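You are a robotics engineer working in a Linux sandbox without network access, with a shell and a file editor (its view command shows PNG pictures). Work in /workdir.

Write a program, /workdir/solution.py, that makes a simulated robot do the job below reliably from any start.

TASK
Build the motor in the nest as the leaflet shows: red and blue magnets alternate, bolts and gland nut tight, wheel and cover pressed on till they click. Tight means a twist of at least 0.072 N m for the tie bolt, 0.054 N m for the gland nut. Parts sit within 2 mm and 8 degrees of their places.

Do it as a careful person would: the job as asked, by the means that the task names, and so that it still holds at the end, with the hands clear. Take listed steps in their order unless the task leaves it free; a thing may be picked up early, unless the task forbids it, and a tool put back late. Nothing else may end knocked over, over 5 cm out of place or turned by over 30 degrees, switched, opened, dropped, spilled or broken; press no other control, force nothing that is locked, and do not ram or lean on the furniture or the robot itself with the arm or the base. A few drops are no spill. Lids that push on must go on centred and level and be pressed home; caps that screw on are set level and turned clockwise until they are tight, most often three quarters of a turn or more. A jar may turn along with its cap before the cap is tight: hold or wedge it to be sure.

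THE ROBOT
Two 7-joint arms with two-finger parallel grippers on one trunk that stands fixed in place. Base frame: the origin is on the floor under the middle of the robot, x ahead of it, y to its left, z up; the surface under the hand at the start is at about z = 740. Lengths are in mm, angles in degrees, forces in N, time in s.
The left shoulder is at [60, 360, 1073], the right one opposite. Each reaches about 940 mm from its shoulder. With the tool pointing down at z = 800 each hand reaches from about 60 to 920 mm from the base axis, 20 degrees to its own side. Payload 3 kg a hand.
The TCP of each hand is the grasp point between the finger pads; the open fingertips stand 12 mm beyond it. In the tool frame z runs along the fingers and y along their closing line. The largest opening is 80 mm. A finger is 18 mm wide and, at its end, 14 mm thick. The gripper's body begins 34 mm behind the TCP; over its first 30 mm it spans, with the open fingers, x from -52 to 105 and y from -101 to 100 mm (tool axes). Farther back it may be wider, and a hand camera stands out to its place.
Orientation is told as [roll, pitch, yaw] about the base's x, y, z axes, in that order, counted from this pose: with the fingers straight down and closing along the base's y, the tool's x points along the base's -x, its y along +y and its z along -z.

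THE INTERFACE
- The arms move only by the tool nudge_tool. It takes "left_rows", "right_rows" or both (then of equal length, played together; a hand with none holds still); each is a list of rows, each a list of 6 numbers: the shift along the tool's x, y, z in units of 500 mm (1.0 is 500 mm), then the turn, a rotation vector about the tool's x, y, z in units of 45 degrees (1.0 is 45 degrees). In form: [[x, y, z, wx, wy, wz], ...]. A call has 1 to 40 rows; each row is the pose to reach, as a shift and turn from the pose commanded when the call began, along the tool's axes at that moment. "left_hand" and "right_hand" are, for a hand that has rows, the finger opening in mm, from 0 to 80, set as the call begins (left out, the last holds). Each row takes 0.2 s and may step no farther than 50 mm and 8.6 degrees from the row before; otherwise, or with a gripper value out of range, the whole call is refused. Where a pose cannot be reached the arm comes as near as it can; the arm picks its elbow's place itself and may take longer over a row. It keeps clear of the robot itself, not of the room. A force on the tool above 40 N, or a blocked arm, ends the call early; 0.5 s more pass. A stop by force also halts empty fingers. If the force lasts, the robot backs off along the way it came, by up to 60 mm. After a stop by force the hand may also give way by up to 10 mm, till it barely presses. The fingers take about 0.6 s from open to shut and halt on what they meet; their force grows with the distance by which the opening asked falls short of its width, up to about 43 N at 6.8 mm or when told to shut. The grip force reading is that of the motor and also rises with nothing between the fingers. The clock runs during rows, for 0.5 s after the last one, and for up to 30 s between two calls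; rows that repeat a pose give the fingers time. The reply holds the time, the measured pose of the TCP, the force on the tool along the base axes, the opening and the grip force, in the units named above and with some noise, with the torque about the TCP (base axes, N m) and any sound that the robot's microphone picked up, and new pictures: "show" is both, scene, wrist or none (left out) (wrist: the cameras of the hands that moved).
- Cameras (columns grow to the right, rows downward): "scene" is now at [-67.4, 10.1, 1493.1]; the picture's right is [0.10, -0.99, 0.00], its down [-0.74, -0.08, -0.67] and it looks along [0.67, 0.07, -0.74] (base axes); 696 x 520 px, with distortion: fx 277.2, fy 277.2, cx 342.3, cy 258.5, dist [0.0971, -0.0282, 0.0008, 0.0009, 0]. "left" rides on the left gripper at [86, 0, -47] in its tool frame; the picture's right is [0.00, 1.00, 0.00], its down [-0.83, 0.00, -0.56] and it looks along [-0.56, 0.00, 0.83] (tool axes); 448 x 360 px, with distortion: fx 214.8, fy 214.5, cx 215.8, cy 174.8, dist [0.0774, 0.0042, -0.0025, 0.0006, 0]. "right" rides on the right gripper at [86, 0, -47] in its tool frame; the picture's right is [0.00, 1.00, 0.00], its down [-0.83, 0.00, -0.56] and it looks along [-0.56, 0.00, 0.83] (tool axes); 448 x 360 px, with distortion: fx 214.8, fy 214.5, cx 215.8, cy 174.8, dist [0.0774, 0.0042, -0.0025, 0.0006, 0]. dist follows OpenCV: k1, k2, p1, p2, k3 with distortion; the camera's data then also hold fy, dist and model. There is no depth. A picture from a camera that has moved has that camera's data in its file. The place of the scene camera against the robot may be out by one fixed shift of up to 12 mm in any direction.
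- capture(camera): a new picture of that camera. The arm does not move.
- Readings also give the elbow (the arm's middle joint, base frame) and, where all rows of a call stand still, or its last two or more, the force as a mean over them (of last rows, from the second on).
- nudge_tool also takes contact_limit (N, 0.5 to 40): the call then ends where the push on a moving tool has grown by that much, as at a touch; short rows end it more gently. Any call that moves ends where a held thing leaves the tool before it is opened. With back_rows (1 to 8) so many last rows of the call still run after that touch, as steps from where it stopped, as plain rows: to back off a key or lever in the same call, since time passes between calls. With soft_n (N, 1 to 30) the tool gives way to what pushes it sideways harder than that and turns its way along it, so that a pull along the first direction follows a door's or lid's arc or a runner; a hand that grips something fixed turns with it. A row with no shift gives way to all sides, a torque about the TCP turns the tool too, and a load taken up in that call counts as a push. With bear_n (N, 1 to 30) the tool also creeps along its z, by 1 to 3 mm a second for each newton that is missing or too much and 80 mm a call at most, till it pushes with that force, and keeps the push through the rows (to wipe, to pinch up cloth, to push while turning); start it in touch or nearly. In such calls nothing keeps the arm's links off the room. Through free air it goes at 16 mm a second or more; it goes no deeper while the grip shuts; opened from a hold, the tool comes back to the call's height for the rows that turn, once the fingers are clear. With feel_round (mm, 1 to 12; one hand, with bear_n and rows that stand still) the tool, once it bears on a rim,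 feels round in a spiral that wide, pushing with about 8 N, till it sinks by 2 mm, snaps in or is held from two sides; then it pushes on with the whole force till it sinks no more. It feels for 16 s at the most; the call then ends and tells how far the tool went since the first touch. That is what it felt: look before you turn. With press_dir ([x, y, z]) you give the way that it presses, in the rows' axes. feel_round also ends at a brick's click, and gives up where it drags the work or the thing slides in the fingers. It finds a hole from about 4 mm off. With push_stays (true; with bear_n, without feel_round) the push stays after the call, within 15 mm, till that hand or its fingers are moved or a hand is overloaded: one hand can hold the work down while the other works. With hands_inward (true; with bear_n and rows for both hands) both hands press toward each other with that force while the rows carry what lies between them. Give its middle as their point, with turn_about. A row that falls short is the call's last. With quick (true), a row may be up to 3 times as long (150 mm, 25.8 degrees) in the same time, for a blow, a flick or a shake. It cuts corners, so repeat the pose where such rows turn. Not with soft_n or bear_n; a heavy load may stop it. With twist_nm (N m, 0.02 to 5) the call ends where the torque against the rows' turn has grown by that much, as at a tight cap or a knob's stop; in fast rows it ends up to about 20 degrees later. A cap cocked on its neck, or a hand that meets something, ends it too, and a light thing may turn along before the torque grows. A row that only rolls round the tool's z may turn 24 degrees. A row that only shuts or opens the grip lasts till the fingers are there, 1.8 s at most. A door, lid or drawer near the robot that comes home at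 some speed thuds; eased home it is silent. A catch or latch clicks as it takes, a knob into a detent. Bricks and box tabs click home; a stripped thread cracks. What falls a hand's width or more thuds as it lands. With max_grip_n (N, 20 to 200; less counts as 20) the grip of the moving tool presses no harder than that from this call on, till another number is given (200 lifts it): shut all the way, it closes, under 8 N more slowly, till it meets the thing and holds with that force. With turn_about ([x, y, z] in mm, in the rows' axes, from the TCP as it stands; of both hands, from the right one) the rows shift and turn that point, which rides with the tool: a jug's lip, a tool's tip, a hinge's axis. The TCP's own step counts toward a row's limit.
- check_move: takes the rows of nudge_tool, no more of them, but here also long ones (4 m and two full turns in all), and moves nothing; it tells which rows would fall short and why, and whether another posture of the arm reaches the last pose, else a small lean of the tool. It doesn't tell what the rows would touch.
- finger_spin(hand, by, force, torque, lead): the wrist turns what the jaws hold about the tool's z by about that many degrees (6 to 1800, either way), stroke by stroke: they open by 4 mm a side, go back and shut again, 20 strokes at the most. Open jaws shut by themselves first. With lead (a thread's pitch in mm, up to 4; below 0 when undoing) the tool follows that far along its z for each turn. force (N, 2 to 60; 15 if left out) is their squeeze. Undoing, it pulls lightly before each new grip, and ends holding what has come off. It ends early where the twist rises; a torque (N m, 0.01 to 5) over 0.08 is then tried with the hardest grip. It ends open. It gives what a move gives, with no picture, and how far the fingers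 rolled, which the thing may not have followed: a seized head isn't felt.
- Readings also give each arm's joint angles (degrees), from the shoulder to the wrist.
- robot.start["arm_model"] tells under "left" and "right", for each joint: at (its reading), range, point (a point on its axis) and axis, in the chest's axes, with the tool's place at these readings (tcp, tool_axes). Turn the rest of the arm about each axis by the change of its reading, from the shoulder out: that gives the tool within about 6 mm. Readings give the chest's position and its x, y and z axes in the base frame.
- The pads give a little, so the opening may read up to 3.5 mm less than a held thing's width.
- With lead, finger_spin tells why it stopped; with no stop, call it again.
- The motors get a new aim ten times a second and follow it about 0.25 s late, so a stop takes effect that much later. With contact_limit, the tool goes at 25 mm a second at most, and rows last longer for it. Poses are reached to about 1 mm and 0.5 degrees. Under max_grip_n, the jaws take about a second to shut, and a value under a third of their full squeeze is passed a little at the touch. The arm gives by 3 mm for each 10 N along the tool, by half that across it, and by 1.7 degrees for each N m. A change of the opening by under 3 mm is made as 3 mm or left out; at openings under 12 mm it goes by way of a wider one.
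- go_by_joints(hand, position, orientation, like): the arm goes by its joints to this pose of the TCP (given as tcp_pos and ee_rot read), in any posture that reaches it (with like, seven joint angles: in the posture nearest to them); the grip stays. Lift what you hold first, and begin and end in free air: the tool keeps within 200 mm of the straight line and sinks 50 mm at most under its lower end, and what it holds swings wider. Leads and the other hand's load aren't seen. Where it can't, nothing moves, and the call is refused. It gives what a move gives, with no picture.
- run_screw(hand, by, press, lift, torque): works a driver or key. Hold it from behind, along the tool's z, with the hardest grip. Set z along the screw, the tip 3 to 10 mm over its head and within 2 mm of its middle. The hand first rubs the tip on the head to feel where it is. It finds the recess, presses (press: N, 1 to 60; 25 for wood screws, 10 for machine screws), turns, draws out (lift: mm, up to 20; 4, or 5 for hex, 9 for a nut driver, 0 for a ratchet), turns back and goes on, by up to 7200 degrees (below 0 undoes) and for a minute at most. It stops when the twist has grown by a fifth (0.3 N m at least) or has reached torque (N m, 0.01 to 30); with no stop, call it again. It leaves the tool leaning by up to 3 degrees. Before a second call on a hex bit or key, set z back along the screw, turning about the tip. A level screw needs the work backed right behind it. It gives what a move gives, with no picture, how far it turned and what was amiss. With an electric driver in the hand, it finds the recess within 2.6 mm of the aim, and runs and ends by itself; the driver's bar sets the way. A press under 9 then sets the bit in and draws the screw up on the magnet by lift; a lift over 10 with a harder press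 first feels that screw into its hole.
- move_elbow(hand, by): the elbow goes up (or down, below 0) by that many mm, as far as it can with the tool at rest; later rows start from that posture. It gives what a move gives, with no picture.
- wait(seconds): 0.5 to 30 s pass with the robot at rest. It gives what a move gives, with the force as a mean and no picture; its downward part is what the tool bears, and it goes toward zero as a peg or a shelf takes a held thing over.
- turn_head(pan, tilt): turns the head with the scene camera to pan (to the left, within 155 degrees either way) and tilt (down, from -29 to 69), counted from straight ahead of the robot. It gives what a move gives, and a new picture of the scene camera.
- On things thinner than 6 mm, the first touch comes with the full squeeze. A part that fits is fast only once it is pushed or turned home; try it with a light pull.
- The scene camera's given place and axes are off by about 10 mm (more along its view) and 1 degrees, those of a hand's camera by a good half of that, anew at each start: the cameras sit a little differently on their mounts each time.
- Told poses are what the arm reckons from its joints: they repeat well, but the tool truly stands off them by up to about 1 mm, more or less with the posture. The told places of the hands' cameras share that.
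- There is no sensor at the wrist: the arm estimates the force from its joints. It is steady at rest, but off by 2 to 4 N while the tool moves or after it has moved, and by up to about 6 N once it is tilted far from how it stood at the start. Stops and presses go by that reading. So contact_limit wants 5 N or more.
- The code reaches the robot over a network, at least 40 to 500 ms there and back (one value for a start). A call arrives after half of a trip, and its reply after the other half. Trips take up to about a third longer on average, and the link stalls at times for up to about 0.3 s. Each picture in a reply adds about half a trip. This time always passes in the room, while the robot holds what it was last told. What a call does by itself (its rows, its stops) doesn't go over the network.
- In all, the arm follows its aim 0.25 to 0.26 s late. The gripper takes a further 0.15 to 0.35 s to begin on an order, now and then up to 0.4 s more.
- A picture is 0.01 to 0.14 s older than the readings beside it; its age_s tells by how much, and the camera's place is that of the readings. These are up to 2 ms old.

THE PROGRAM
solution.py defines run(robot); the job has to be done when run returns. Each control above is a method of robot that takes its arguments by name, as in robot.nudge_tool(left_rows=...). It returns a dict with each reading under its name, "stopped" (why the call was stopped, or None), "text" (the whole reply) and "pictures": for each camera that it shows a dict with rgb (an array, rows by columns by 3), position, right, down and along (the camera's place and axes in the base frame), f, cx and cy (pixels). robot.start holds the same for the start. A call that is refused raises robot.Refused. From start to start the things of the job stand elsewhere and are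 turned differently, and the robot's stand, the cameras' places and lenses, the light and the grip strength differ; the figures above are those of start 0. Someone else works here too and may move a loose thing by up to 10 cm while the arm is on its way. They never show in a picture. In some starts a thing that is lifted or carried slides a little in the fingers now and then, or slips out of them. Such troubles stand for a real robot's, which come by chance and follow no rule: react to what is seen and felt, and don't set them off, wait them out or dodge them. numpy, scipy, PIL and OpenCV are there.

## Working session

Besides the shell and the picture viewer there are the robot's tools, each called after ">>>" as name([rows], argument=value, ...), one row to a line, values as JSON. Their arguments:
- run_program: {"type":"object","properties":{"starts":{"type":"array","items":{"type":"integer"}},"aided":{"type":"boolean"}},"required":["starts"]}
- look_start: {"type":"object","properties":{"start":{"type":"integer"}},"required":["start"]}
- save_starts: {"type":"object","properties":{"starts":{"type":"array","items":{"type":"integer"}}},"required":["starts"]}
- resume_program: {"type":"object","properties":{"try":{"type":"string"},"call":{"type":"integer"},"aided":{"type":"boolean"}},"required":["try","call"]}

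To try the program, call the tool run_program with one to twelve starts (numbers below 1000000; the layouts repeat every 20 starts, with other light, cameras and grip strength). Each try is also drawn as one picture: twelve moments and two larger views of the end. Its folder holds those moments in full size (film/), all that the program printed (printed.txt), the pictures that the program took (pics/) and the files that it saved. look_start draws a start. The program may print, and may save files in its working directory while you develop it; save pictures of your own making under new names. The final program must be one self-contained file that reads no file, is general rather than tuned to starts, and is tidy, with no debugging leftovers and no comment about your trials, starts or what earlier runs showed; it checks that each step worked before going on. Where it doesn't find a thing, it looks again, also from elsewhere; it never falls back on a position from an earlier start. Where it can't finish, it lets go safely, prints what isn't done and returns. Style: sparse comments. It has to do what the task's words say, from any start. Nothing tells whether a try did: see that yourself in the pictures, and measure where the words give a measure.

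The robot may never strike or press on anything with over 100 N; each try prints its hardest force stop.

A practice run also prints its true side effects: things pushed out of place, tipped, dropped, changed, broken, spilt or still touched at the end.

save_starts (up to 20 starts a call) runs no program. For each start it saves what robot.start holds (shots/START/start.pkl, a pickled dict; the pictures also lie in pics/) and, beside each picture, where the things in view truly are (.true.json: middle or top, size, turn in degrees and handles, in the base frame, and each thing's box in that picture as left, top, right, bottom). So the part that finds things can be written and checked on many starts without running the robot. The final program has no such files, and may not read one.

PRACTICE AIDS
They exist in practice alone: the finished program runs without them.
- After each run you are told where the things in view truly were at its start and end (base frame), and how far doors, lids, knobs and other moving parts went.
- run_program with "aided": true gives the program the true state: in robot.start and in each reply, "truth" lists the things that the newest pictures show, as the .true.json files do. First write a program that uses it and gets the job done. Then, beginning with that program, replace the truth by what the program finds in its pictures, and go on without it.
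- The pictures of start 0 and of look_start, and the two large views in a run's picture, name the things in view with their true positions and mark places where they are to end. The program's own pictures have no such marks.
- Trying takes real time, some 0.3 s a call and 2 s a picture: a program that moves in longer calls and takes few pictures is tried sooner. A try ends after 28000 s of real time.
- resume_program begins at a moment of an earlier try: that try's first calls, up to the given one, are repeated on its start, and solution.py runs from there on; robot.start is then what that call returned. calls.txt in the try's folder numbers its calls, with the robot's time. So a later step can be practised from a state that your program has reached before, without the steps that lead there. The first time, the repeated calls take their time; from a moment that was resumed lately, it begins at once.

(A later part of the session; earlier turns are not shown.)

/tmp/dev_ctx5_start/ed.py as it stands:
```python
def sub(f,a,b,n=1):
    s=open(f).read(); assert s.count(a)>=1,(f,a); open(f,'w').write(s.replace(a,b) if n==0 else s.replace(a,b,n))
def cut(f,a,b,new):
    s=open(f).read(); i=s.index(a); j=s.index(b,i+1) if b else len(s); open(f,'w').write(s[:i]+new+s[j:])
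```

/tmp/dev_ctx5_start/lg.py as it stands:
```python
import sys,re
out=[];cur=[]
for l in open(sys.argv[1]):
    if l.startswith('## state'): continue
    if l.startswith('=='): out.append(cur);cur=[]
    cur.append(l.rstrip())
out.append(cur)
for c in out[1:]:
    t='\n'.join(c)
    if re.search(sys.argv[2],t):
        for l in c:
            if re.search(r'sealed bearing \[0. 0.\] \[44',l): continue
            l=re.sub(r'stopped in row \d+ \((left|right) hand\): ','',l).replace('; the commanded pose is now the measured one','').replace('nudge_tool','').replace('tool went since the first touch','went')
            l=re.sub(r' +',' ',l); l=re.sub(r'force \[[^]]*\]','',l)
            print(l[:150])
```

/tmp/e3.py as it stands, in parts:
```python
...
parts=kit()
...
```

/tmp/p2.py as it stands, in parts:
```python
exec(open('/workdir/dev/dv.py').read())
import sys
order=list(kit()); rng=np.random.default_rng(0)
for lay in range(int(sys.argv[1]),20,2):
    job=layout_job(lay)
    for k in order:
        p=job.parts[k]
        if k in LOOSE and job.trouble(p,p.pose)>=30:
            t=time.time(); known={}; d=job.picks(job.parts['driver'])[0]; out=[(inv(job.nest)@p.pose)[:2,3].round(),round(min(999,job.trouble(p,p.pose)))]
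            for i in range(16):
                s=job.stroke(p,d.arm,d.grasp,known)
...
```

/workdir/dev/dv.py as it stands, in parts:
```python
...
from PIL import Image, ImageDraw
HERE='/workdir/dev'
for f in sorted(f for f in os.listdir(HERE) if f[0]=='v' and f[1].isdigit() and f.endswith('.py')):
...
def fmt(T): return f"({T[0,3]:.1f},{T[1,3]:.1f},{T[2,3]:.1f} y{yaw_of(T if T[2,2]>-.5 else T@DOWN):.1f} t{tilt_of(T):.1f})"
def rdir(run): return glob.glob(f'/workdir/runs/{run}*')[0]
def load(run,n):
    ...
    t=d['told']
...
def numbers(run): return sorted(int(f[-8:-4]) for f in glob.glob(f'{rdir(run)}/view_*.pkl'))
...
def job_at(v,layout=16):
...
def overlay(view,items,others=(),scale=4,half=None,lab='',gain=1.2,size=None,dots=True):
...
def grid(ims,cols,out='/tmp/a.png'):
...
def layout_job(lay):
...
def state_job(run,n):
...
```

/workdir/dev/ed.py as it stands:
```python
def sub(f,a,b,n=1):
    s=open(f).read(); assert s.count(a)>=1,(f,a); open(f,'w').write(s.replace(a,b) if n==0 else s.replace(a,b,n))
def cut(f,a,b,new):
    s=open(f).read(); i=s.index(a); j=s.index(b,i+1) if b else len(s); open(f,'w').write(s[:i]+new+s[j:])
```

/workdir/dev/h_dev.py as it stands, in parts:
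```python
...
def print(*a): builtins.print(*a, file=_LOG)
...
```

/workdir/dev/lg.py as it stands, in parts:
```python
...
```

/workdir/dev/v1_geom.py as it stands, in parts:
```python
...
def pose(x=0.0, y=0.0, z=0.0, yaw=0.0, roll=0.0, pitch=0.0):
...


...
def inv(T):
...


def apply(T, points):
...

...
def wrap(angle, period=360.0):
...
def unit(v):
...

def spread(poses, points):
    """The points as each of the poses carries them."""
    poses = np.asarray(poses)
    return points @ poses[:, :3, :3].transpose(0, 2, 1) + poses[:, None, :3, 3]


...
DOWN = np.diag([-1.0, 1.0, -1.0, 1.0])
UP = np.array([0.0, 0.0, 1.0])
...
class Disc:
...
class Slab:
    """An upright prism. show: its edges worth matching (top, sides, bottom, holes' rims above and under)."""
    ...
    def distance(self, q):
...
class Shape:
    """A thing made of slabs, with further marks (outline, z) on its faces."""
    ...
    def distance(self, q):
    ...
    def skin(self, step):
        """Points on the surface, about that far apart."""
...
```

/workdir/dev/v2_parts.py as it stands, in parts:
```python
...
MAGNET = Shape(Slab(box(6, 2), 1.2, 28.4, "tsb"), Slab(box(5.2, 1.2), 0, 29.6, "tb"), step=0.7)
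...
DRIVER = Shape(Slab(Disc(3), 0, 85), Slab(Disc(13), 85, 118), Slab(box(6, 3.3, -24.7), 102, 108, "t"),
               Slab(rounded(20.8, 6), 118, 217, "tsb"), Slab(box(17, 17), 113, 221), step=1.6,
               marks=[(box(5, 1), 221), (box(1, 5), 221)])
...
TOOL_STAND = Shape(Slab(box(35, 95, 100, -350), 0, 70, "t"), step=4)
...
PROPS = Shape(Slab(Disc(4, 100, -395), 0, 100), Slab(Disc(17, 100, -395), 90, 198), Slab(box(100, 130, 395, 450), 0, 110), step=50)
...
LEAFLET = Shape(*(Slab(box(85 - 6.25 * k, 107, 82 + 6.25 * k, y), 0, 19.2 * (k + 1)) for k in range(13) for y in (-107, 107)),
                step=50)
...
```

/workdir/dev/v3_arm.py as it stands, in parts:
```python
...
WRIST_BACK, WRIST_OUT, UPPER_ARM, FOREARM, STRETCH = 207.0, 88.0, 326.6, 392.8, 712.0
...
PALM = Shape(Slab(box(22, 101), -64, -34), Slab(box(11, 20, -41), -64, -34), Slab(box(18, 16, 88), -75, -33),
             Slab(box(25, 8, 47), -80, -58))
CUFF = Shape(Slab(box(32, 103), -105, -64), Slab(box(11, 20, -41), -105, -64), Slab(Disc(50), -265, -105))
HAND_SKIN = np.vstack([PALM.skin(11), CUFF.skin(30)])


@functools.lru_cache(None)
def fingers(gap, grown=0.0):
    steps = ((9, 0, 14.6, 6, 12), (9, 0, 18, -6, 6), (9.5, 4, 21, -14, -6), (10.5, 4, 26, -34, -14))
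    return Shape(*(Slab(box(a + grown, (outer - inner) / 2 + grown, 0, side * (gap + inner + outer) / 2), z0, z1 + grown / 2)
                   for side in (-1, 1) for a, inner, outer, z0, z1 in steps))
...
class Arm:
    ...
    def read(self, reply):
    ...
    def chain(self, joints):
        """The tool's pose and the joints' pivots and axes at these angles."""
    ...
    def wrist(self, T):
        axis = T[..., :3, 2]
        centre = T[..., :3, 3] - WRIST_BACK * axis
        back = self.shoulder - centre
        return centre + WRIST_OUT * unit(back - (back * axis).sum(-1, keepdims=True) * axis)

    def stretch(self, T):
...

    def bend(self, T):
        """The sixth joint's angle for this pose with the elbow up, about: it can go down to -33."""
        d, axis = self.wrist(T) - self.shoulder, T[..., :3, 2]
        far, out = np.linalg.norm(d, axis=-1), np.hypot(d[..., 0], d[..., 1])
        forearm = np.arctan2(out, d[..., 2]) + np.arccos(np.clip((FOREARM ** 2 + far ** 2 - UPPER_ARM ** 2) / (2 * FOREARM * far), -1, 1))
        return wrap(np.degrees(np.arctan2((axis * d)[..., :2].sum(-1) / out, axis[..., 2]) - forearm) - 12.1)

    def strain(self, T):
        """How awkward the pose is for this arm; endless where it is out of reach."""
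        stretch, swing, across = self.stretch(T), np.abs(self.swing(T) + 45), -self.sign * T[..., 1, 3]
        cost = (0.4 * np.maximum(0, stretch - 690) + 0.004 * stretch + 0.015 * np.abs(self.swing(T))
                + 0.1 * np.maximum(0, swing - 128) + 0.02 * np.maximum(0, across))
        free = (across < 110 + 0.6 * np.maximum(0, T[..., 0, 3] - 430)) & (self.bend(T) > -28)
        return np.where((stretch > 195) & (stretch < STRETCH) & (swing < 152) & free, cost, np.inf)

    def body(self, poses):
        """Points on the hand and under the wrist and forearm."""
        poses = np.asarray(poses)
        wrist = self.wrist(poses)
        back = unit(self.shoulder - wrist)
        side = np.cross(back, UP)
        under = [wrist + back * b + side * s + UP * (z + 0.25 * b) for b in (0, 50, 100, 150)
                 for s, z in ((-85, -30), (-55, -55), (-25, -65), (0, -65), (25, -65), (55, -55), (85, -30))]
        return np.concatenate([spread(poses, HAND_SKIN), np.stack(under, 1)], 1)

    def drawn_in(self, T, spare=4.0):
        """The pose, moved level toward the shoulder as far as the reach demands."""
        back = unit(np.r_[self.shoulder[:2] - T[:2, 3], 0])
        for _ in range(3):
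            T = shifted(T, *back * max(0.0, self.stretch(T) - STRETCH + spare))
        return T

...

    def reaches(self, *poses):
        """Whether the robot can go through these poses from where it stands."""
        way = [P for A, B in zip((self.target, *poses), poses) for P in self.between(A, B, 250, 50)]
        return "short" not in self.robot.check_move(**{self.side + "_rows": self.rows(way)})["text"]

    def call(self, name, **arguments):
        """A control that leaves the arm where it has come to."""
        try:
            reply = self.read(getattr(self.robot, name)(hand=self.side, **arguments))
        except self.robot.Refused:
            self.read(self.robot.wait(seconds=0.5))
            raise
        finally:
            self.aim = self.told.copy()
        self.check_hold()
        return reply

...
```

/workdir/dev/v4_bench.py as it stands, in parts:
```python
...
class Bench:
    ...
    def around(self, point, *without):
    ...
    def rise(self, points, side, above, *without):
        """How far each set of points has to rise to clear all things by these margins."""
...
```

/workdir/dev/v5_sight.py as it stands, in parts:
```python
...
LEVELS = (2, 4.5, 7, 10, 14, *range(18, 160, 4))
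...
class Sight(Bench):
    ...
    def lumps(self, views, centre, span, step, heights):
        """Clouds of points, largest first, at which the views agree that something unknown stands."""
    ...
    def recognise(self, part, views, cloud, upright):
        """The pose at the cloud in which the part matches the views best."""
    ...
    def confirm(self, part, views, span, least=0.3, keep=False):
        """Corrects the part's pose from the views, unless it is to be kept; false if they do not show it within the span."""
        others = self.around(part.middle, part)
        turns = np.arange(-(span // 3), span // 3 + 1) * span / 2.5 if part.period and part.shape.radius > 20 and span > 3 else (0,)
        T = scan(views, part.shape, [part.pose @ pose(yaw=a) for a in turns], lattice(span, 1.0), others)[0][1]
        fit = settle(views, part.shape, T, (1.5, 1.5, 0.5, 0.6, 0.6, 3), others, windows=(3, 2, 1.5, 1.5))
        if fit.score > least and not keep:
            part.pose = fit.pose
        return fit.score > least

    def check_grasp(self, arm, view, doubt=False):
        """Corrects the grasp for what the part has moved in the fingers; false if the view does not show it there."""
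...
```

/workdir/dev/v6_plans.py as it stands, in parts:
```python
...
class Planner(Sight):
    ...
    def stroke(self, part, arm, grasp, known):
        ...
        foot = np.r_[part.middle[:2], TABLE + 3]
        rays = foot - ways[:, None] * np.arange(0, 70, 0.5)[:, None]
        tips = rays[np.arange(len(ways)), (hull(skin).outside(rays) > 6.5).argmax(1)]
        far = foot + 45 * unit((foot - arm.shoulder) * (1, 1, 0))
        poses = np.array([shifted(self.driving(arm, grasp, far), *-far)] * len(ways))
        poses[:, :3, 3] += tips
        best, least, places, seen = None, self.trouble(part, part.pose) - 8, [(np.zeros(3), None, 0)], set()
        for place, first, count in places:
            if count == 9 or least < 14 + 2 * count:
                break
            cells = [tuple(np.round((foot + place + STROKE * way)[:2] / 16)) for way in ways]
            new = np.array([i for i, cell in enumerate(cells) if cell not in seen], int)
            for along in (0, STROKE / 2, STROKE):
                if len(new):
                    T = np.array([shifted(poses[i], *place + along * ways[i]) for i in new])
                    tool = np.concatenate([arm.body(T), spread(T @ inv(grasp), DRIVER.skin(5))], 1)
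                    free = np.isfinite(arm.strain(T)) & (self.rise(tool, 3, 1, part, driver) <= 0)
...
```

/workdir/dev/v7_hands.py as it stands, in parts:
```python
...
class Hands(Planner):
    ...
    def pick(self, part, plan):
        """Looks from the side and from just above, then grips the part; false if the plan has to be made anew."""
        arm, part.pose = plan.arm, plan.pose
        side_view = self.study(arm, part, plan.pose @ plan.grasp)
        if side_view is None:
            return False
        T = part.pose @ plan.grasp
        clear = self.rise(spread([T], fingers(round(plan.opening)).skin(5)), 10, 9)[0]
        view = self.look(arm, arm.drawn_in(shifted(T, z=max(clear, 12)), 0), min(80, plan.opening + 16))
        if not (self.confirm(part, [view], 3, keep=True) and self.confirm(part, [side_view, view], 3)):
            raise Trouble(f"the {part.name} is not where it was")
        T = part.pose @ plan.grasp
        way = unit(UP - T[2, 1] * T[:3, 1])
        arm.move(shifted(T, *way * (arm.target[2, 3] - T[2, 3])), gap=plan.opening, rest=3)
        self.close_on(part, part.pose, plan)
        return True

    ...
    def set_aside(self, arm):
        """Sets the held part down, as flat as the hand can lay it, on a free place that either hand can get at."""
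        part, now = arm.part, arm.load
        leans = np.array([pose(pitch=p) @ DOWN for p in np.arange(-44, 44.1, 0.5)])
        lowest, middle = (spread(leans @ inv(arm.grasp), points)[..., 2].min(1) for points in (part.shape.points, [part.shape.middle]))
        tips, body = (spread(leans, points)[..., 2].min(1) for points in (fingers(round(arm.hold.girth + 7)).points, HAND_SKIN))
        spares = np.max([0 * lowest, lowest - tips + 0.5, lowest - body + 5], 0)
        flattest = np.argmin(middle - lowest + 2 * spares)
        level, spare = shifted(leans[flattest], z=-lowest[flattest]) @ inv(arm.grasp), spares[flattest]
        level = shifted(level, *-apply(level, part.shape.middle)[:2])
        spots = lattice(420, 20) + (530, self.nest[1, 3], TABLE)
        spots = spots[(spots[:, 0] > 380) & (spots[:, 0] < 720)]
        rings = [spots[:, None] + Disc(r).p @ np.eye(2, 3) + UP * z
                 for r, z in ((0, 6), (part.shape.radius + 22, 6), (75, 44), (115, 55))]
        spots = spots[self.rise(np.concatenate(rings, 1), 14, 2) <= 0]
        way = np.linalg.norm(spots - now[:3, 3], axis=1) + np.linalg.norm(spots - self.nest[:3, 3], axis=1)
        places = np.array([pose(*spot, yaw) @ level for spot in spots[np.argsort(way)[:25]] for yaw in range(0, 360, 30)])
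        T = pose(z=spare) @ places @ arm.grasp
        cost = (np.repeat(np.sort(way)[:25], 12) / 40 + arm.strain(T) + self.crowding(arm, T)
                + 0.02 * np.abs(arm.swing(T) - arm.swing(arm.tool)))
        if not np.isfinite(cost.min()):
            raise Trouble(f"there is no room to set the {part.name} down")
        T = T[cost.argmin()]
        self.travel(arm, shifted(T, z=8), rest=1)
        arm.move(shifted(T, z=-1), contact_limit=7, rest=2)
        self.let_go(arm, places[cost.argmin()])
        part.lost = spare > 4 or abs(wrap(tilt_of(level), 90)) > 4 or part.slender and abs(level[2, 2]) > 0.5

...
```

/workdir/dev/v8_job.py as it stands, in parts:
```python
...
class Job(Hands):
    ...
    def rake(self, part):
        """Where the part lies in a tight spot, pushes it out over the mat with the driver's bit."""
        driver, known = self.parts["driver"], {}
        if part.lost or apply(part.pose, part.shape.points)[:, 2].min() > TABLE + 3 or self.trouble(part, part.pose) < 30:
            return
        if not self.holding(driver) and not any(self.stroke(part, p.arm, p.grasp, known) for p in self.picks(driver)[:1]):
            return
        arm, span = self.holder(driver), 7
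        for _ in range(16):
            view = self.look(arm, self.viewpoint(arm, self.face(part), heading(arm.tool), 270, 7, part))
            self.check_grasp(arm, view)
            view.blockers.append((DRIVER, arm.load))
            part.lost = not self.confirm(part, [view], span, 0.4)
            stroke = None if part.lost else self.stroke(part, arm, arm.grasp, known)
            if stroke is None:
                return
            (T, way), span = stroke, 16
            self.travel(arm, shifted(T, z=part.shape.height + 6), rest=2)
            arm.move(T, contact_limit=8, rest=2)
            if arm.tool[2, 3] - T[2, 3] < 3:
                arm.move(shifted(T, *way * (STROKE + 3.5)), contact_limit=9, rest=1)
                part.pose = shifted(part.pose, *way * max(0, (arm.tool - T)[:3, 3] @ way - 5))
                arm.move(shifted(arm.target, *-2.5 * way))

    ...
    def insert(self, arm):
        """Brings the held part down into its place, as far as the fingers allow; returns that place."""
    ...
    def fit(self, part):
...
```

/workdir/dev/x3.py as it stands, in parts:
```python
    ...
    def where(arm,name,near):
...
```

View /tmp/a.png

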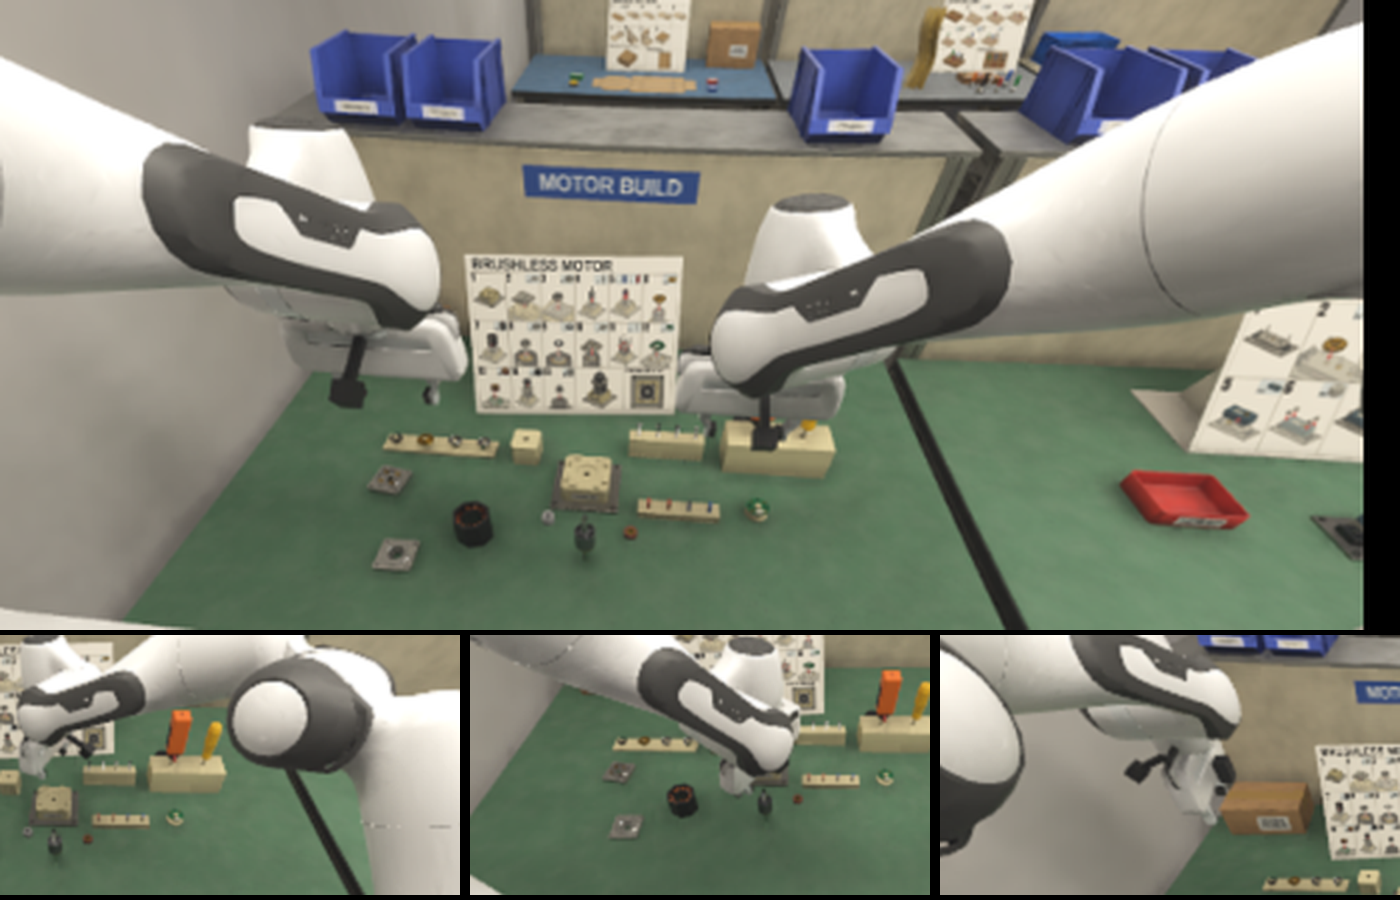

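```bash
cd /workdir/dev; cat > /tmp/ed3.py <<'E'
import sys; sys.path.insert(0,'/workdir/dev')
from ed import *
cut('v3_arm.py','    def bend(self, T):','    def strain','''    def forearm(self, wrist):
        """The way from the wrist back along the forearm, with the elbow up."""
        d = self.shoulder - wrist
        far = np.linalg.norm(d, axis=-1, keepdims=True)
        angle = np.arccos(np.clip((FOREARM ** 2 + far ** 2 - UPPER_ARM ** 2) / (2 * FOREARM * far), -1, 1)) + np.radians(12.1)
        return d / far * np.cos(angle) + square_to(UP, d / far) * np.sin(angle)

    def bend(self, T):
        """The sixth joint's angle for this pose with the elbow up, about: it can go down to -33."""
        wrist = self.wrist(T)
        out = unit((wrist - self.shoulder) * (1, 1, 0))
        hand, arm = (np.arctan2((way * out).sum(-1), way[..., 2]) for way in (T[..., :3, 2], -self.forearm(wrist)))
        return wrap(np.degrees(hand - arm))

''')
cut('v3_arm.py','    def body(self, poses):','    def drawn_in','''    def body(self, poses):
        """Points on the hand, the wrist and the forearm."""
        poses = np.asarray(poses)
        axis, wrist = poses[:, :3, 2], self.wrist(poses)
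        centre = poses[:, :3, 3] - WRIST_BACK * axis
        bent = (self.bend(poses) > 20)[:, None]
        for _ in range(2):
            wrist = np.where(bent, centre + WRIST_OUT * square_to(self.forearm(wrist), axis), wrist)
        inward = self.sign * unit(np.cross(wrist - centre, axis))
        back = square_to(self.forearm(wrist), inward)
        frame = np.stack([back, inward, self.sign * np.cross(back, inward)], 1)
        return np.concatenate([spread(poses, HAND_SKIN), wrist[:, None] + WRIST_SKIN @ frame], 1)

''')
sub('v3_arm.py','''        back = self.shoulder - centre
        return centre + WRIST_OUT * unit(back - (back * axis).sum(-1, keepdims=True) * axis)
''','''        return centre + WRIST_OUT * square_to(self.shoulder - centre, axis)
''')
sub('v3_arm.py','''HAND_SKIN = np.vstack([PALM.skin(11), CUFF.skin(30)])
''','''HAND_SKIN = np.vstack([PALM.skin(11), CUFF.skin(30)])

# The wrist and the forearm's underside: back along the forearm, toward the robot's middle, up.
WRIST_SKIN = np.array([(x, y, z) for y in range(-55, 136, 38) for x, z in Disc(58).p[::2]]
                      + [(x, y, z) for x, low, high in ((45, -20, 135), (85, 0, 125), (125, -10, 110), (165, -50, 90), (210, -60, 70))
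                         for y, z in zip(np.linspace(low, high, 5), (-30, -56, -60, -56, -30))])
''')
cut('v3_arm.py','    def reaches(self','    def call(self','')
sub('v1_geom.py','''def spread(''','''def square_to(v, axis):
    """The way of v, without what lies along the unit axis."""
    return unit(v - (v * axis).sum(-1, keepdims=True) * axis)


def spread(''')
E
cp v3_arm.py /tmp/v3_old.py; python3 /tmp/ed3.py; cat > /tmp/b1.py <<'E'
exec(open('/workdir/dev/dv.py').read())
for run in ('032_start281','032_start289'):
    ns=sorted(int(f.split('_')[-1][:-4]) for f in glob.glob(rdir(run)+'/state_*'))
    job=state_job(run,ns[-2]); arm=job.arms[1]; T=arm.tool
    _,p,a=arm.chain(arm.joints); print(run,arm.joints,fmt(inv(job.nest)@T),'bend',arm.bend(T),'wrist true',p[4]-job.nest[:3,3],'axis',a[5],a[4])
    B=arm.body([T])[0]; H=len(HAND_SKIN); W=B[H:]; print(' model barrel ends',W[:10].mean(0)-job.nest[:3,3],unit(W[50:60].mean(0)-W[:10].mean(0)), 'under',W[-3]-job.nest[:3,3])
    for nm,sh,P in (('driver',DRIVER,job.parts['driver'].pose),('props',PROPS,job.nest),('leaflet',LEAFLET,job.leaflet),('stand',TOOL_STAND,job.nest)):
        d=sh.distance(apply(inv(P),B)); print('  ',nm,'hand',d[:H].min().round(),HAND_SKIN[d[:H].argmin()].round(),'wrist',d[H:].min().round(),WRIST_SKIN[d[H:].argmin()].round())
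    q=apply(inv(T),apply(job.parts['driver'].pose,DRIVER.points)); print('driver top in tool',q[-8:][4:].round())
job=layout_job(9)
for arm in job.arms:
    T=pose(800,300*arm.sign,760)@DOWN; W=arm.body([T])[0][len(HAND_SKIN):]; print(arm.bend(T),W[50:60].mean(0),W[-3])
E
python3 /tmp/b1.py
```

```text
032_start281 [   8.3   69.3   17.4   56.4  -35.    27.8 -152.9] (208.8,-184.1,86.6 y-169.6 t149.4) bend 23.876792740379358 wrist true [  46.43 -255.93  225.61] axis [-0.55  0.81 -0.22] [ 0.75  0.36 -0.55]
 model barrel ends [  59.43 -290.64  228.2 ] [-0.4   0.91 -0.12] under [-156.2  -309.78  294.82]
   driver hand 26.0 [ -32.   75. -105.] wrist 1.0 [-47. -55. -34.]
   props hand 89.0 [ -32.  103. -105.] wrist 89.0 [-18. -55. -55.]
   leaflet hand 32.0 [ 22. -72. -34.] wrist 127.0 [-58.  21.   0.]
   stand hand 38.0 [-52.  20. -54.] wrist 89.0 [-18.  97. -55.]
driver top in tool [[ -28.  118. -180.]
 [ -23.   85. -177.]
 [ -52.   79. -193.]
 [ -57.  112. -197.]]
032_start289 [  -5.9   67.9   14.    56.2  -10.5   59.5 -134.7] (206.8,-423.0,27.1 y139.9 t175.3) bend 58.70673145151943 wrist true [ 130.   -445.18  238.44] axis [-0.09  0.99  0.07] [ 0.84  0.12 -0.54]
 model barrel ends [ 127.96 -491.26  233.57] [0.01 1.   0.07] under [ -79.37 -433.87  304.41]
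   driver hand 60.0 [-52. -11. -34.] wrist -8.0 [ 18. 135. -55.]
   props hand 40.0 [-52.  20. -34.] wrist 4.0 [-18.  21. -55.]
   leaflet hand 161.0 [ -32. -103.  -64.] wrist 125.0 [-58. 135.   0.]
   stand hand 17.0 [-22.  60. -34.] wrist 108.0 [-18. -55. -55.]
driver top in tool [[-151.  -21. -188.]
 [-173.  -47. -185.]
 [-198.  -26. -183.]
 [-177.    0. -186.]]
47.966490272697854 [701.38 172.55 967.  ] [ 516.37  317.98 1063.04]
47.99489543206647 [ 701.38 -172.55  967.  ] [ 516.33 -317.99 1062.95]
```

```bash
cd /workdir; for d in runs/02[6-9]_* runs/032*; do echo "$(basename $d) picks=$(grep -c gripped\  $d/log.txt) slid=$(grep -c SLID $d/log.txt) out=$(grep -c 'slipped out' $d/log.txt) notwhere=$(grep -c 'not where' $d/log.txt)"; done; python3 dev/lg.py runs/029_start269/log.txt . | grep -n -B8 -A25 'slipped' | cut -c1-170 | head -70
```

```text
026_start221 picks=73 slid=0 out=0 notwhere=0
026_start222 picks=74 slid=0 out=0 notwhere=0
026_start226 picks=0 slid=0 out=0 notwhere=0
026_start36 picks=73 slid=0 out=0 notwhere=0
027_start220 picks=4 slid=0 out=0 notwhere=0
027_start221 picks=4 slid=0 out=0 notwhere=0
027_start222 picks=5 slid=0 out=0 notwhere=0
027_start223 picks=5 slid=0 out=0 notwhere=0
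027_start224 picks=4 slid=0 out=0 notwhere=0
027_start225 picks=5 slid=0 out=0 notwhere=0
027_start226 picks=4 slid=0 out=0 notwhere=0
027_start230 picks=6 slid=0 out=0 notwhere=1
027_start231 picks=5 slid=0 out=0 notwhere=0
027_start36 picks=6 slid=0 out=0 notwhere=0
028_start240 picks=6 slid=2 out=0 notwhere=0
028_start241 picks=6 slid=3 out=0 notwhere=1
028_start242 picks=10 slid=2 out=0 notwhere=0
028_start243 picks=8 slid=3 out=0 notwhere=0
028_start244 picks=6 slid=5 out=0 notwhere=0
028_start245 picks=7 slid=3 out=0 notwhere=1
028_start246 picks=9 slid=5 out=0 notwhere=0
028_start247 picks=6 slid=3 out=0 notwhere=0
028_start248 picks=8 slid=6 out=0 notwhere=0
028_start249 picks=4 slid=1 out=0 notwhere=0
028_start251 picks=7 slid=7 out=0 notwhere=0
028_start36 picks=5 slid=2 out=0 notwhere=0
029_start260 picks=32 slid=0 out=0 notwhere=2
029_start261 picks=18 slid=0 out=0 notwhere=0
029_start262 picks=24 slid=1 out=0 notwhere=0
029_start263 picks=22 slid=0 out=0 notwhere=0
029_start264 picks=14 slid=1 out=0 notwhere=0
029_start265 picks=14 slid=0 out=0 notwhere=0
029_start266 picks=19 slid=1 out=0 notwhere=0
029_start267 picks=17 slid=0 out=0 notwhere=1
029_start268 picks=17 slid=0 out=0 notwhere=0
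029_start269 picks=8 slid=0 out=2 notwhere=0
029_start271 picks=23 slid=2 out=0 notwhere=0
029_start36 picks=17 slid=0 out=0 notwhere=0
032_start281 picks=3 slid=0 out=0 notwhere=0
032_start283 picks=1 slid=0 out=0 notwhere=2
032_start286 picks=12 slid=0 out=1 notwhere=0
032_start289 picks=1 slid=0 out=0 notwhere=0
032_start290 picks=11 slid=0 out=0 notwhere=2
032_start291 picks=2 slid=0 out=0 notwhere=0
60-== fit magnet 3 t=413
61- confirm v131 True 0.73 [ 0.06 0.1 0.03 0.06 0.05 -0.42] (-50.0,-187.9,4.0 y-0.4 t0.1) TRUE[-50, -188, 19] z4..33 y-90 t0
62- redness -0.69
63- confirm v134 True 0.76 [-0.22 -0.04 0.02 -0.22 0.01 2.82] (-50.2,-188.0,4.1 y2.4 t0.2) TRUE[-50, -188, 19] z4..33 y-90 t0
64- confirm v135 True 0.71 [ 0.32 0.74 -0.1 -0.04 -0.09 -0.99] (-49.8,-188.2,4.0 y1.4 t0.2) TRUE[-50, -188, 19] z4..33 y-90 t0
65- confirm v135 True 0.7 [ 0.2 -0. 0.07 -0.08 -0.05 0.55] (-50.0,-188.0,4.1 y3.0 t0.2) TRUE[-50, -188, 19] z4..33 y-90 t0
66- gripped left (0.0,0.2,27.4 y-90.0 t179.9) lean 0 cost 5 gap 11.6 j [ 14. 53. 31. 93. -36. 44. -25.]
67- [139 ] row 5 (left): the held thing left the tool
68:the magnet 3 slipped out of the left hand
69- confirm v146 True 0.76 [-0. 0.26 0.21 -0.12 0.02 0.24] (-50.0,-187.8,4.2 y0.2 t0.1) TRUE[-50, -188, 19] z4..33 y-88 t0
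70- FOUND magnet 3 (-50.0,-187.8,4.2 y0.2 t0.1) TRUE[-50, -188, 19] z4..33 y-88 t0
71- confirm v149 True 0.72 [-0.3 0.07 0.01 0.04 0.03 0.34] (-50.3,-187.7,4.2 y0.6 t0.1) TRUE[-50, -188, 19] z4..33 y-88 t0
72- redness -0.75
73- confirm v152 True 0.75 [-0.02 -0.05 0.04 -0.2 0.02 2.86] (-50.3,-187.8,4.3 y3.4 t0.3) TRUE[-50, -188, 19] z4..33 y-88 t0
74- confirm v153 True 0.75 [-0.5 0.17 -0.07 -0.01 -0.08 -0.84] (-49.8,-187.6,4.2 y2.6 t0.3) TRUE[-50, -188, 19] z4..33 y-88 t0
75- confirm v153 True 0.74 [ 0.54 -0.05 -0.25 -0.02 -0.13 2.44] (-49.8,-187.9,4.0 y5.9 t0.3) TRUE[-50, -188, 19] z4..33 y-88 t0
76- gripped left (-0.0,0.0,26.7 y-90.0 t180.0) lean 0 cost 5 gap 11.6 j [ 14. 53. 31. 93. -36. 44. -22.]
77- in hand v157 0.7 0 [-0.01 0.21 0.13 -0.53 -0.12 0.04] load (11.6,-0.6,97.8 y89.8 t0.2) TRUE[12, -1, 112] z98..127 y-3 t1
78- lowered to -0.4 (11.1,-0.2,74.4 y89.8 t0.7) 
79- redness -0.43
80- redness 0.05
81- inspect v162 True TRUE[12, -1, 74] z59..88 y-3 t0 | base (0.1,-0.5,12.0 y88.0 t0.4)
82-== fit magnet 4 t=520
83- confirm v165 True 0.73 [-0.04 0.15 0.02 0.05 0.03 -0. ] (-50.1,-223.8,4.0 y-0.0 t0.1) TRUE[-50, -224, 19] z4..33 y-90 t0
84- redness -0.77
85- confirm v168 True 0.74 [-0.11 -0.05 0.04 -0.22 0.01 3.32] (-50.2,-223.9,4.1 y3.3 t0.2) TRUE[-50, -224, 19] z4..33 y-90 t0
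86- confirm v169 True 0.7 [ 0.48 0.69 -0.12 -0.03 -0.09 -1.38] (-49.7,-224.3,4.0 y1.9 t0.2) TRUE[-50, -224, 19] z4..33 y-90 t0
87- confirm v169 True 0.64 [ 0.13 -0.04 0.05 0.01 -0.02 0.18] (-50.0,-224.0,4.1 y3.5 t0.2) TRUE[-50, -224, 19] z4..33 y-90 t0
88- gripped left (0.0,0.0,26.5 y-90.0 t180.0) lean 0 cost 9 gap 11.6 j [ 18. 57. 31. 86. -36. 48. -24.]
89- [173 ] row 8 (left): the held thing left the tool
90:the magnet 4 slipped out of the left hand
91- confirm v178 False 0.18 [ 1.26 -0.76 0.25 0.02 0.03 -0.37] (-45.7,-227.8,4.3 y-0.4 t0.0) TRUE[-60, -205, 22] z16..28 y-80 t90
92- recognise v181 207 0.7 (-51.7,-200.5,-0.7 y9.8 t5.3) TRUE[-60, -205, 22] z16..28 y-80 t90
93- FOUND magnet 4 (-51.7,-200.5,-0.7 y9.8 t5.3) TRUE[-60, -205, 22] z16..28 y-80 t90
94- confirm v185 True 0.85 [-0.18 -0.06 0.04 0.03 0.01 -0.85] (-51.9,-200.5,-0.7 y9.0 t5.3) TRUE[-60, -205, 22] z16..28 y-80 t90
95- redness -0.88
96- confirm v189 True 0.63 [ 0.77 0.42 -0.02 -0.02 0.03 0.57] (-53.1,-201.1,-0.7 y9.6 t5.3) TRUE[-60, -205, 22] z16..28 y-80 t90
97- confirm v190 True 0.54 [ 0.47 -0.6 0.09 0.02 0.07 0.19] (-51.7,-200.7,-0.6 y9.7 t5.3) TRUE[-60, -205, 22] z16..28 y-80 t90
98- confirm v190 True 0.6 [ 0.48 0.21 0.03 -0.05 0.02 -0.17] (-51.6,-200.9,-0.6 y9.4 t5.2) TRUE[-60, -205, 22] z16..28 y-80 t90
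99- [192 ] row 1 (left): touch
100- [193 ] row 1 (left): touch
101-the fingers were stopped short of the magnet 4
102- confirm v196 True 0.86 [-0.29 -0.34 0.04 0.05 0.01 -0.28] (-51.9,-201.2,-0.6 y9.1 t5.3) TRUE[-60, -206, 22] z16..28 y-80 t90
103- redness -0.88
104- confirm v200 True 0.63 [ 0.27 -0.13 0.02 -0.03 -0.02 0.57] (-51.7,-201.4,-0.6 y9.7 t5.3) TRUE[-60, -206, 22] z16..28 y-80 t90
105- confirm v201 True 0.58 [ 0.03 -0.74 0.09 0.03 0.04 0.31] (-51.7,-201.1,-0.5 y10.0 t5.3) TRUE[-60, -206, 22] z16..28 y-80 t90
106- confirm v201 True 0.54 [ 0.05 0.03 -0.02 -0.05 -0.01 0.32] (-51.6,-201.4,-0.6 y10.0 t5.2) TRUE[-60, -206, 22] z16..28 y-80 t90
107- [203 ] row 2 (left): touch
108- [204 ] row 1 (left): touch
109-the fingers were stopped short of the magnet 4
110- confirm v207 True 0.85 [ 0.15 0.26 0.07 -0.01 0.01 -0.83] (-51.4,-202.1,-0.5 y9.2 t5.2) TRUE[-60, -206, 22] z16..28 y-81 t90
111- redness -0.88
112- confirm v211 True 0.62 [ 0.15 -0.13 0.02 -0.05 -0.03 -0.06] (-51.3,-202.2,-0.5 y9.1 t5.2) TRUE[-60, -206, 22] z16..28 y-81 t90
113- confirm v212 True 0.56 [-0. -0.52 0.05 0.04 0.07 0.84] (-51.3,-201.8,-0.5 y10.0 t5.2) TRUE[-60, -206, 22] z16..28 y-81 t90
114- confirm v212 True 0.53 [ 0.04 0.04 -0.18 -0.07 0.03 0.43] (-51.3,-202.2,-0.7 y9.5 t5.1) TRUE[-60, -206, 22] z16..28 y-81 t90
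115- [214 ] row 1 (left): touch
```

```bash
cd /workdir; grep -h -B2 -A6 'left the tool' runs/032_start286/log.txt | cut -c1-170; grep -H 'left the tool' runs/0[01]*/printed.txt runs/0[012]*/log.txt 2>/dev/null | cut -c1-220 | head -30
```

```text
   confirm v126 True 0.69 [ 0.15 -0.27  0.44  0.22 -0.25  0.  ] (-120.0,-179.8,0.4 y30.0 t0.4) TRUE[-120, -180, 5] z0..10 y-114 t0
   gripped right (0.0,0.0,12.9 y0.0 t180.0) lean 1 cost 2 gap 22.8 j [ 25.  26.   4. 144.  -8.  10.   6.]
   [130 ] row 5 (right): the held thing left the tool
the wheel slipped out of the right hand
   recognise v136 592 0.75 (-122.9,-179.3,0.3 y0.0 t0.1) TRUE[-123, -179, 5] z0..10 y-105 t0
   FOUND wheel (-122.9,-179.3,0.3 y0.0 t0.1) TRUE[-123, -179, 5] z0..10 y-105 t0
   confirm v139 True 0.76 [-0.07  0.35 -0.09  0.12 -0.06  0.  ] (-123.0,-179.0,0.2 y0.0 t0.2) TRUE[-123, -179, 5] z0..10 y-105 t0
   confirm v140 True 0.67 [ 0.68  0.61  0.06  0.19 -0.02  0.01] (-122.3,-179.3,0.2 y0.0 t0.4) TRUE[-123, -179, 5] z0..10 y-105 t0
   confirm v140 True 0.68 [ 0.16 -0.3   0.39  0.11 -0.19  0.  ] (-122.8,-179.3,0.6 y0.0 t0.4) TRUE[-123, -179, 5] z0..10 y-105 t0
runs/010_start16/printed.txt:   [56 nudge_tool] stopped in row 4 (right hand): the held thing left the tool; the commanded pose is now the measured one
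runs/012_start16/printed.txt:   [47 nudge_tool] stopped in row 4 (left hand): the held thing left the tool; the commanded pose is now the measured one
runs/012_start16/printed.txt:left arm on its way: stopped in row 4 (left hand): the held thing left the tool; the commanded pose is now the measured one
runs/012_start16/printed.txt:   [106 nudge_tool] heard: thud | stopped in row 11 (left hand): the held thing left the tool; the commanded pose is now the measured one
runs/012_start16/printed.txt:left arm on its way: stopped in row 11 (left hand): the held thing left the tool; the commanded pose is now the measured one
runs/013_start76/printed.txt:   [104 nudge_tool] heard: thud | stopped in row 6 (right hand): the held thing left the tool; the commanded pose is now the measured one
runs/013_start76/printed.txt:right arm on its way: stopped in row 6 (right hand): the held thing left the tool; the commanded pose is now the measured one
runs/013_start96/printed.txt:   [128 nudge_tool] heard: thud | hardest press of base, trunk or arm so far: 59 N | stopped in row 9 (left hand): the held thing left the tool; the commanded pose is now the measured one
runs/013_start96/printed.txt:left arm on its way: stopped in row 9 (left hand): the held thing left the tool; the commanded pose is now the measured one
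runs/015_start116/printed.txt:   [44 nudge_tool] stopped in row 6 (left hand): the held thing left the tool; the commanded pose is now the measured one
runs/015_start116/printed.txt:left arm on its way: stopped in row 6 (left hand): the held thing left the tool; the commanded pose is now the measured one
runs/015_start136/printed.txt:   [64 nudge_tool] stopped in row 4 (right hand): the held thing left the tool; the commanded pose is now the measured one
runs/015_start36/printed.txt:   [228 nudge_tool] stopped in row 7 (right hand): the held thing left the tool; the commanded pose is now the measured one
runs/015_start56/printed.txt:   [250 nudge_tool] heard: thud | stopped in row 17 (right hand): the held thing left the tool; the commanded pose is now the measured one
runs/015_start56/printed.txt:right arm on its way: stopped in row 17 (right hand): the held thing left the tool; the commanded pose is now the measured one
runs/029_start269/log.txt:   [139 ] row 5 (left): the held thing left the tool
runs/029_start269/log.txt:   [173 ] row 8 (left): the held thing left the tool
```

```bash
cd /workdir/dev; cat > /tmp/ed4.py <<'E'
import sys; sys.path.insert(0,'/workdir/dev')
from ed import *
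sub('v3_arm.py','for y in range(-55, 136, 38) for x, z in Disc(58).p[::2]]','for y in range(-68, 137, 34) for x, z in Disc(61).p[::2]]')
sub('v7_hands.py','''        rings = [spots[:, None] + Disc(r).p @ np.eye(2, 3) + UP * z
                 for r, z in ((0, 6), (part.shape.radius + 22, 6), (75, 44), (115, 55))]
        spots = spots[self.rise(np.concatenate(rings, 1), 14, 2) <= 0]
''','''        room = np.vstack([Shape(Slab(Disc(r), z, z)).skin(20) for r, z in ((part.shape.radius + 22, 1), (75, 44), (115, 55))])
        spots = spots[self.rise(spots[:, None] + room, 14, 1) <= 0]
''')
sub('v5_sight.py','''        """Corrects the part's pose from the views, unless it is to be kept; false if they do not show it within the span."""''','''        """Corrects the part's pose from the views; false if they do not show it within the span. With keep, the pose
        stays, and a part that other things hide passes."""''')
sub('v5_sight.py','''        return fit.score > least

    def check_grasp''','''        return fit.score > least or keep and fit.count < 30

    def check_grasp''')
sub('v7_hands.py','''self.confirm(part, [side_view, view], 3)):
''','''self.confirm(part, [side_view, view], 3)):
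            part.lost = True
''')
E
python3 /tmp/ed4.py; export OMP_NUM_THREADS=1; (timeout 550 python3 /tmp/p2.py 0 > /tmp/o0 2>&1 & timeout 550 python3 /tmp/p2.py 1 > /tmp/o1 2>&1; wait); cat /tmp/o0 /tmp/o1
```

```text
0 gland nut [  25. -244.] 35 strokes 1 lean 0 -> [  11. -234.] 5 8 9 2s
2 flange [140.  14.] 999 strokes 1 lean 18 -> [142.  -4.] 46 None 79 4s
2 wheel [  24. -427.] 39 strokes 1 lean 0 -> [   4. -426.] 6 6 10 3s
4 shield [185. 343.] 42 strokes 0 lean 0 -> [185. 343.] 35 None 0 1s
6 wheel [  46. -310.] 999 strokes 3 lean 0 -> [   4. -330.] 5 5 17 5s
10 wheel [ 155. -236.] 999 strokes 6 lean 0 -> [  56. -194.] 14 14 106 17s
16 wheel [  40. -347.] 999 strokes 2 lean 0 -> [   8. -360.] 7 9 18 5s
1 wheel [  59. -245.] 999 strokes 2 lean 0 -> [  29. -235.] 16 16 15 5s
1 gland nut [ 207. -192.] 999 strokes 12 lean 19 -> [117. -19.] 16 16 228 26s
3 gland nut [ 144. -216.] 999 strokes 5 lean 1 -> [ 139. -137.] 11 11 43 6s
5 flange [123.  25.] 39 strokes 4 lean 17 -> [111.  62.] 17 18 41 2s
5 wheel [  43. -464.] 36 strokes 1 lean 0 -> [  47. -476.] 25 None 7 3s
7 wheel [  26. -277.] 999 strokes 2 lean 0 -> [  -2. -288.] 4 5 13 5s
9 cover [ 193. -308.] 999 strokes 10 lean 9 -> [ 172. -160.] 14 14 155 16s
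11 wheel [163. -74.] 999 strokes 2 lean 25 -> [162. -52.] 23 None 33 8s
13 wheel [  36. -252.] 36 strokes 2 lean 0 -> [  39. -212.] 11 13 15 5s
```

```bash
cd /workdir/dev; python3 - <<'E'
import sys; sys.path.insert(0,'/workdir/dev')
from ed import *
sub('v6_plans.py','if count == 9 or','if count == 13 or')
sub('v8_job.py','        for _ in range(16):\n            view','        for _ in range(24):\n            view')
E
cat > /tmp/r1.py <<'E'
exec(open('/workdir/dev/dv.py').read())
run='029_start269'
vs=[load(run,n) for n in numbers(run) if 174<=n<=181]; print([v.n for v in vs])
job=job_at(vs[-1],9); p=job.parts['magnet 4']; p.pose=None
c=job.nest[:3,3]+(-55,-205,20)
close=vs[-3:]
t=time.time(); cl=job.lumps(close,c,90,2.5,LEVELS); print([(len(x),(x.mean(0)-job.nest[:3,3]).round()) for x in cl[:4]],time.time()-t)
f=job.recognise(p,close,cl[0],False); print(f.score,f.count,fmt(inv(job.nest)@f.pose),apply(inv(job.nest)@f.pose,MAGNET.middle),time.time()-t)
grid([overlay(v,[(MAGNET,f.pose)],job.around(c),size=330,half=35) for v in close],3)
E
OMP_NUM_THREADS=1 python3 /tmp/r1.py
```

```text
[175, 176, 177, 178, 181]
[(204, array([ -61., -205.,   26.]))] 0.16929221153259277
0.4663453022146225 258 (-52.1,-203.2,-0.1 y9.6 t0.1) [ -52.14 -203.18   14.74] 1.957038402557373
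```

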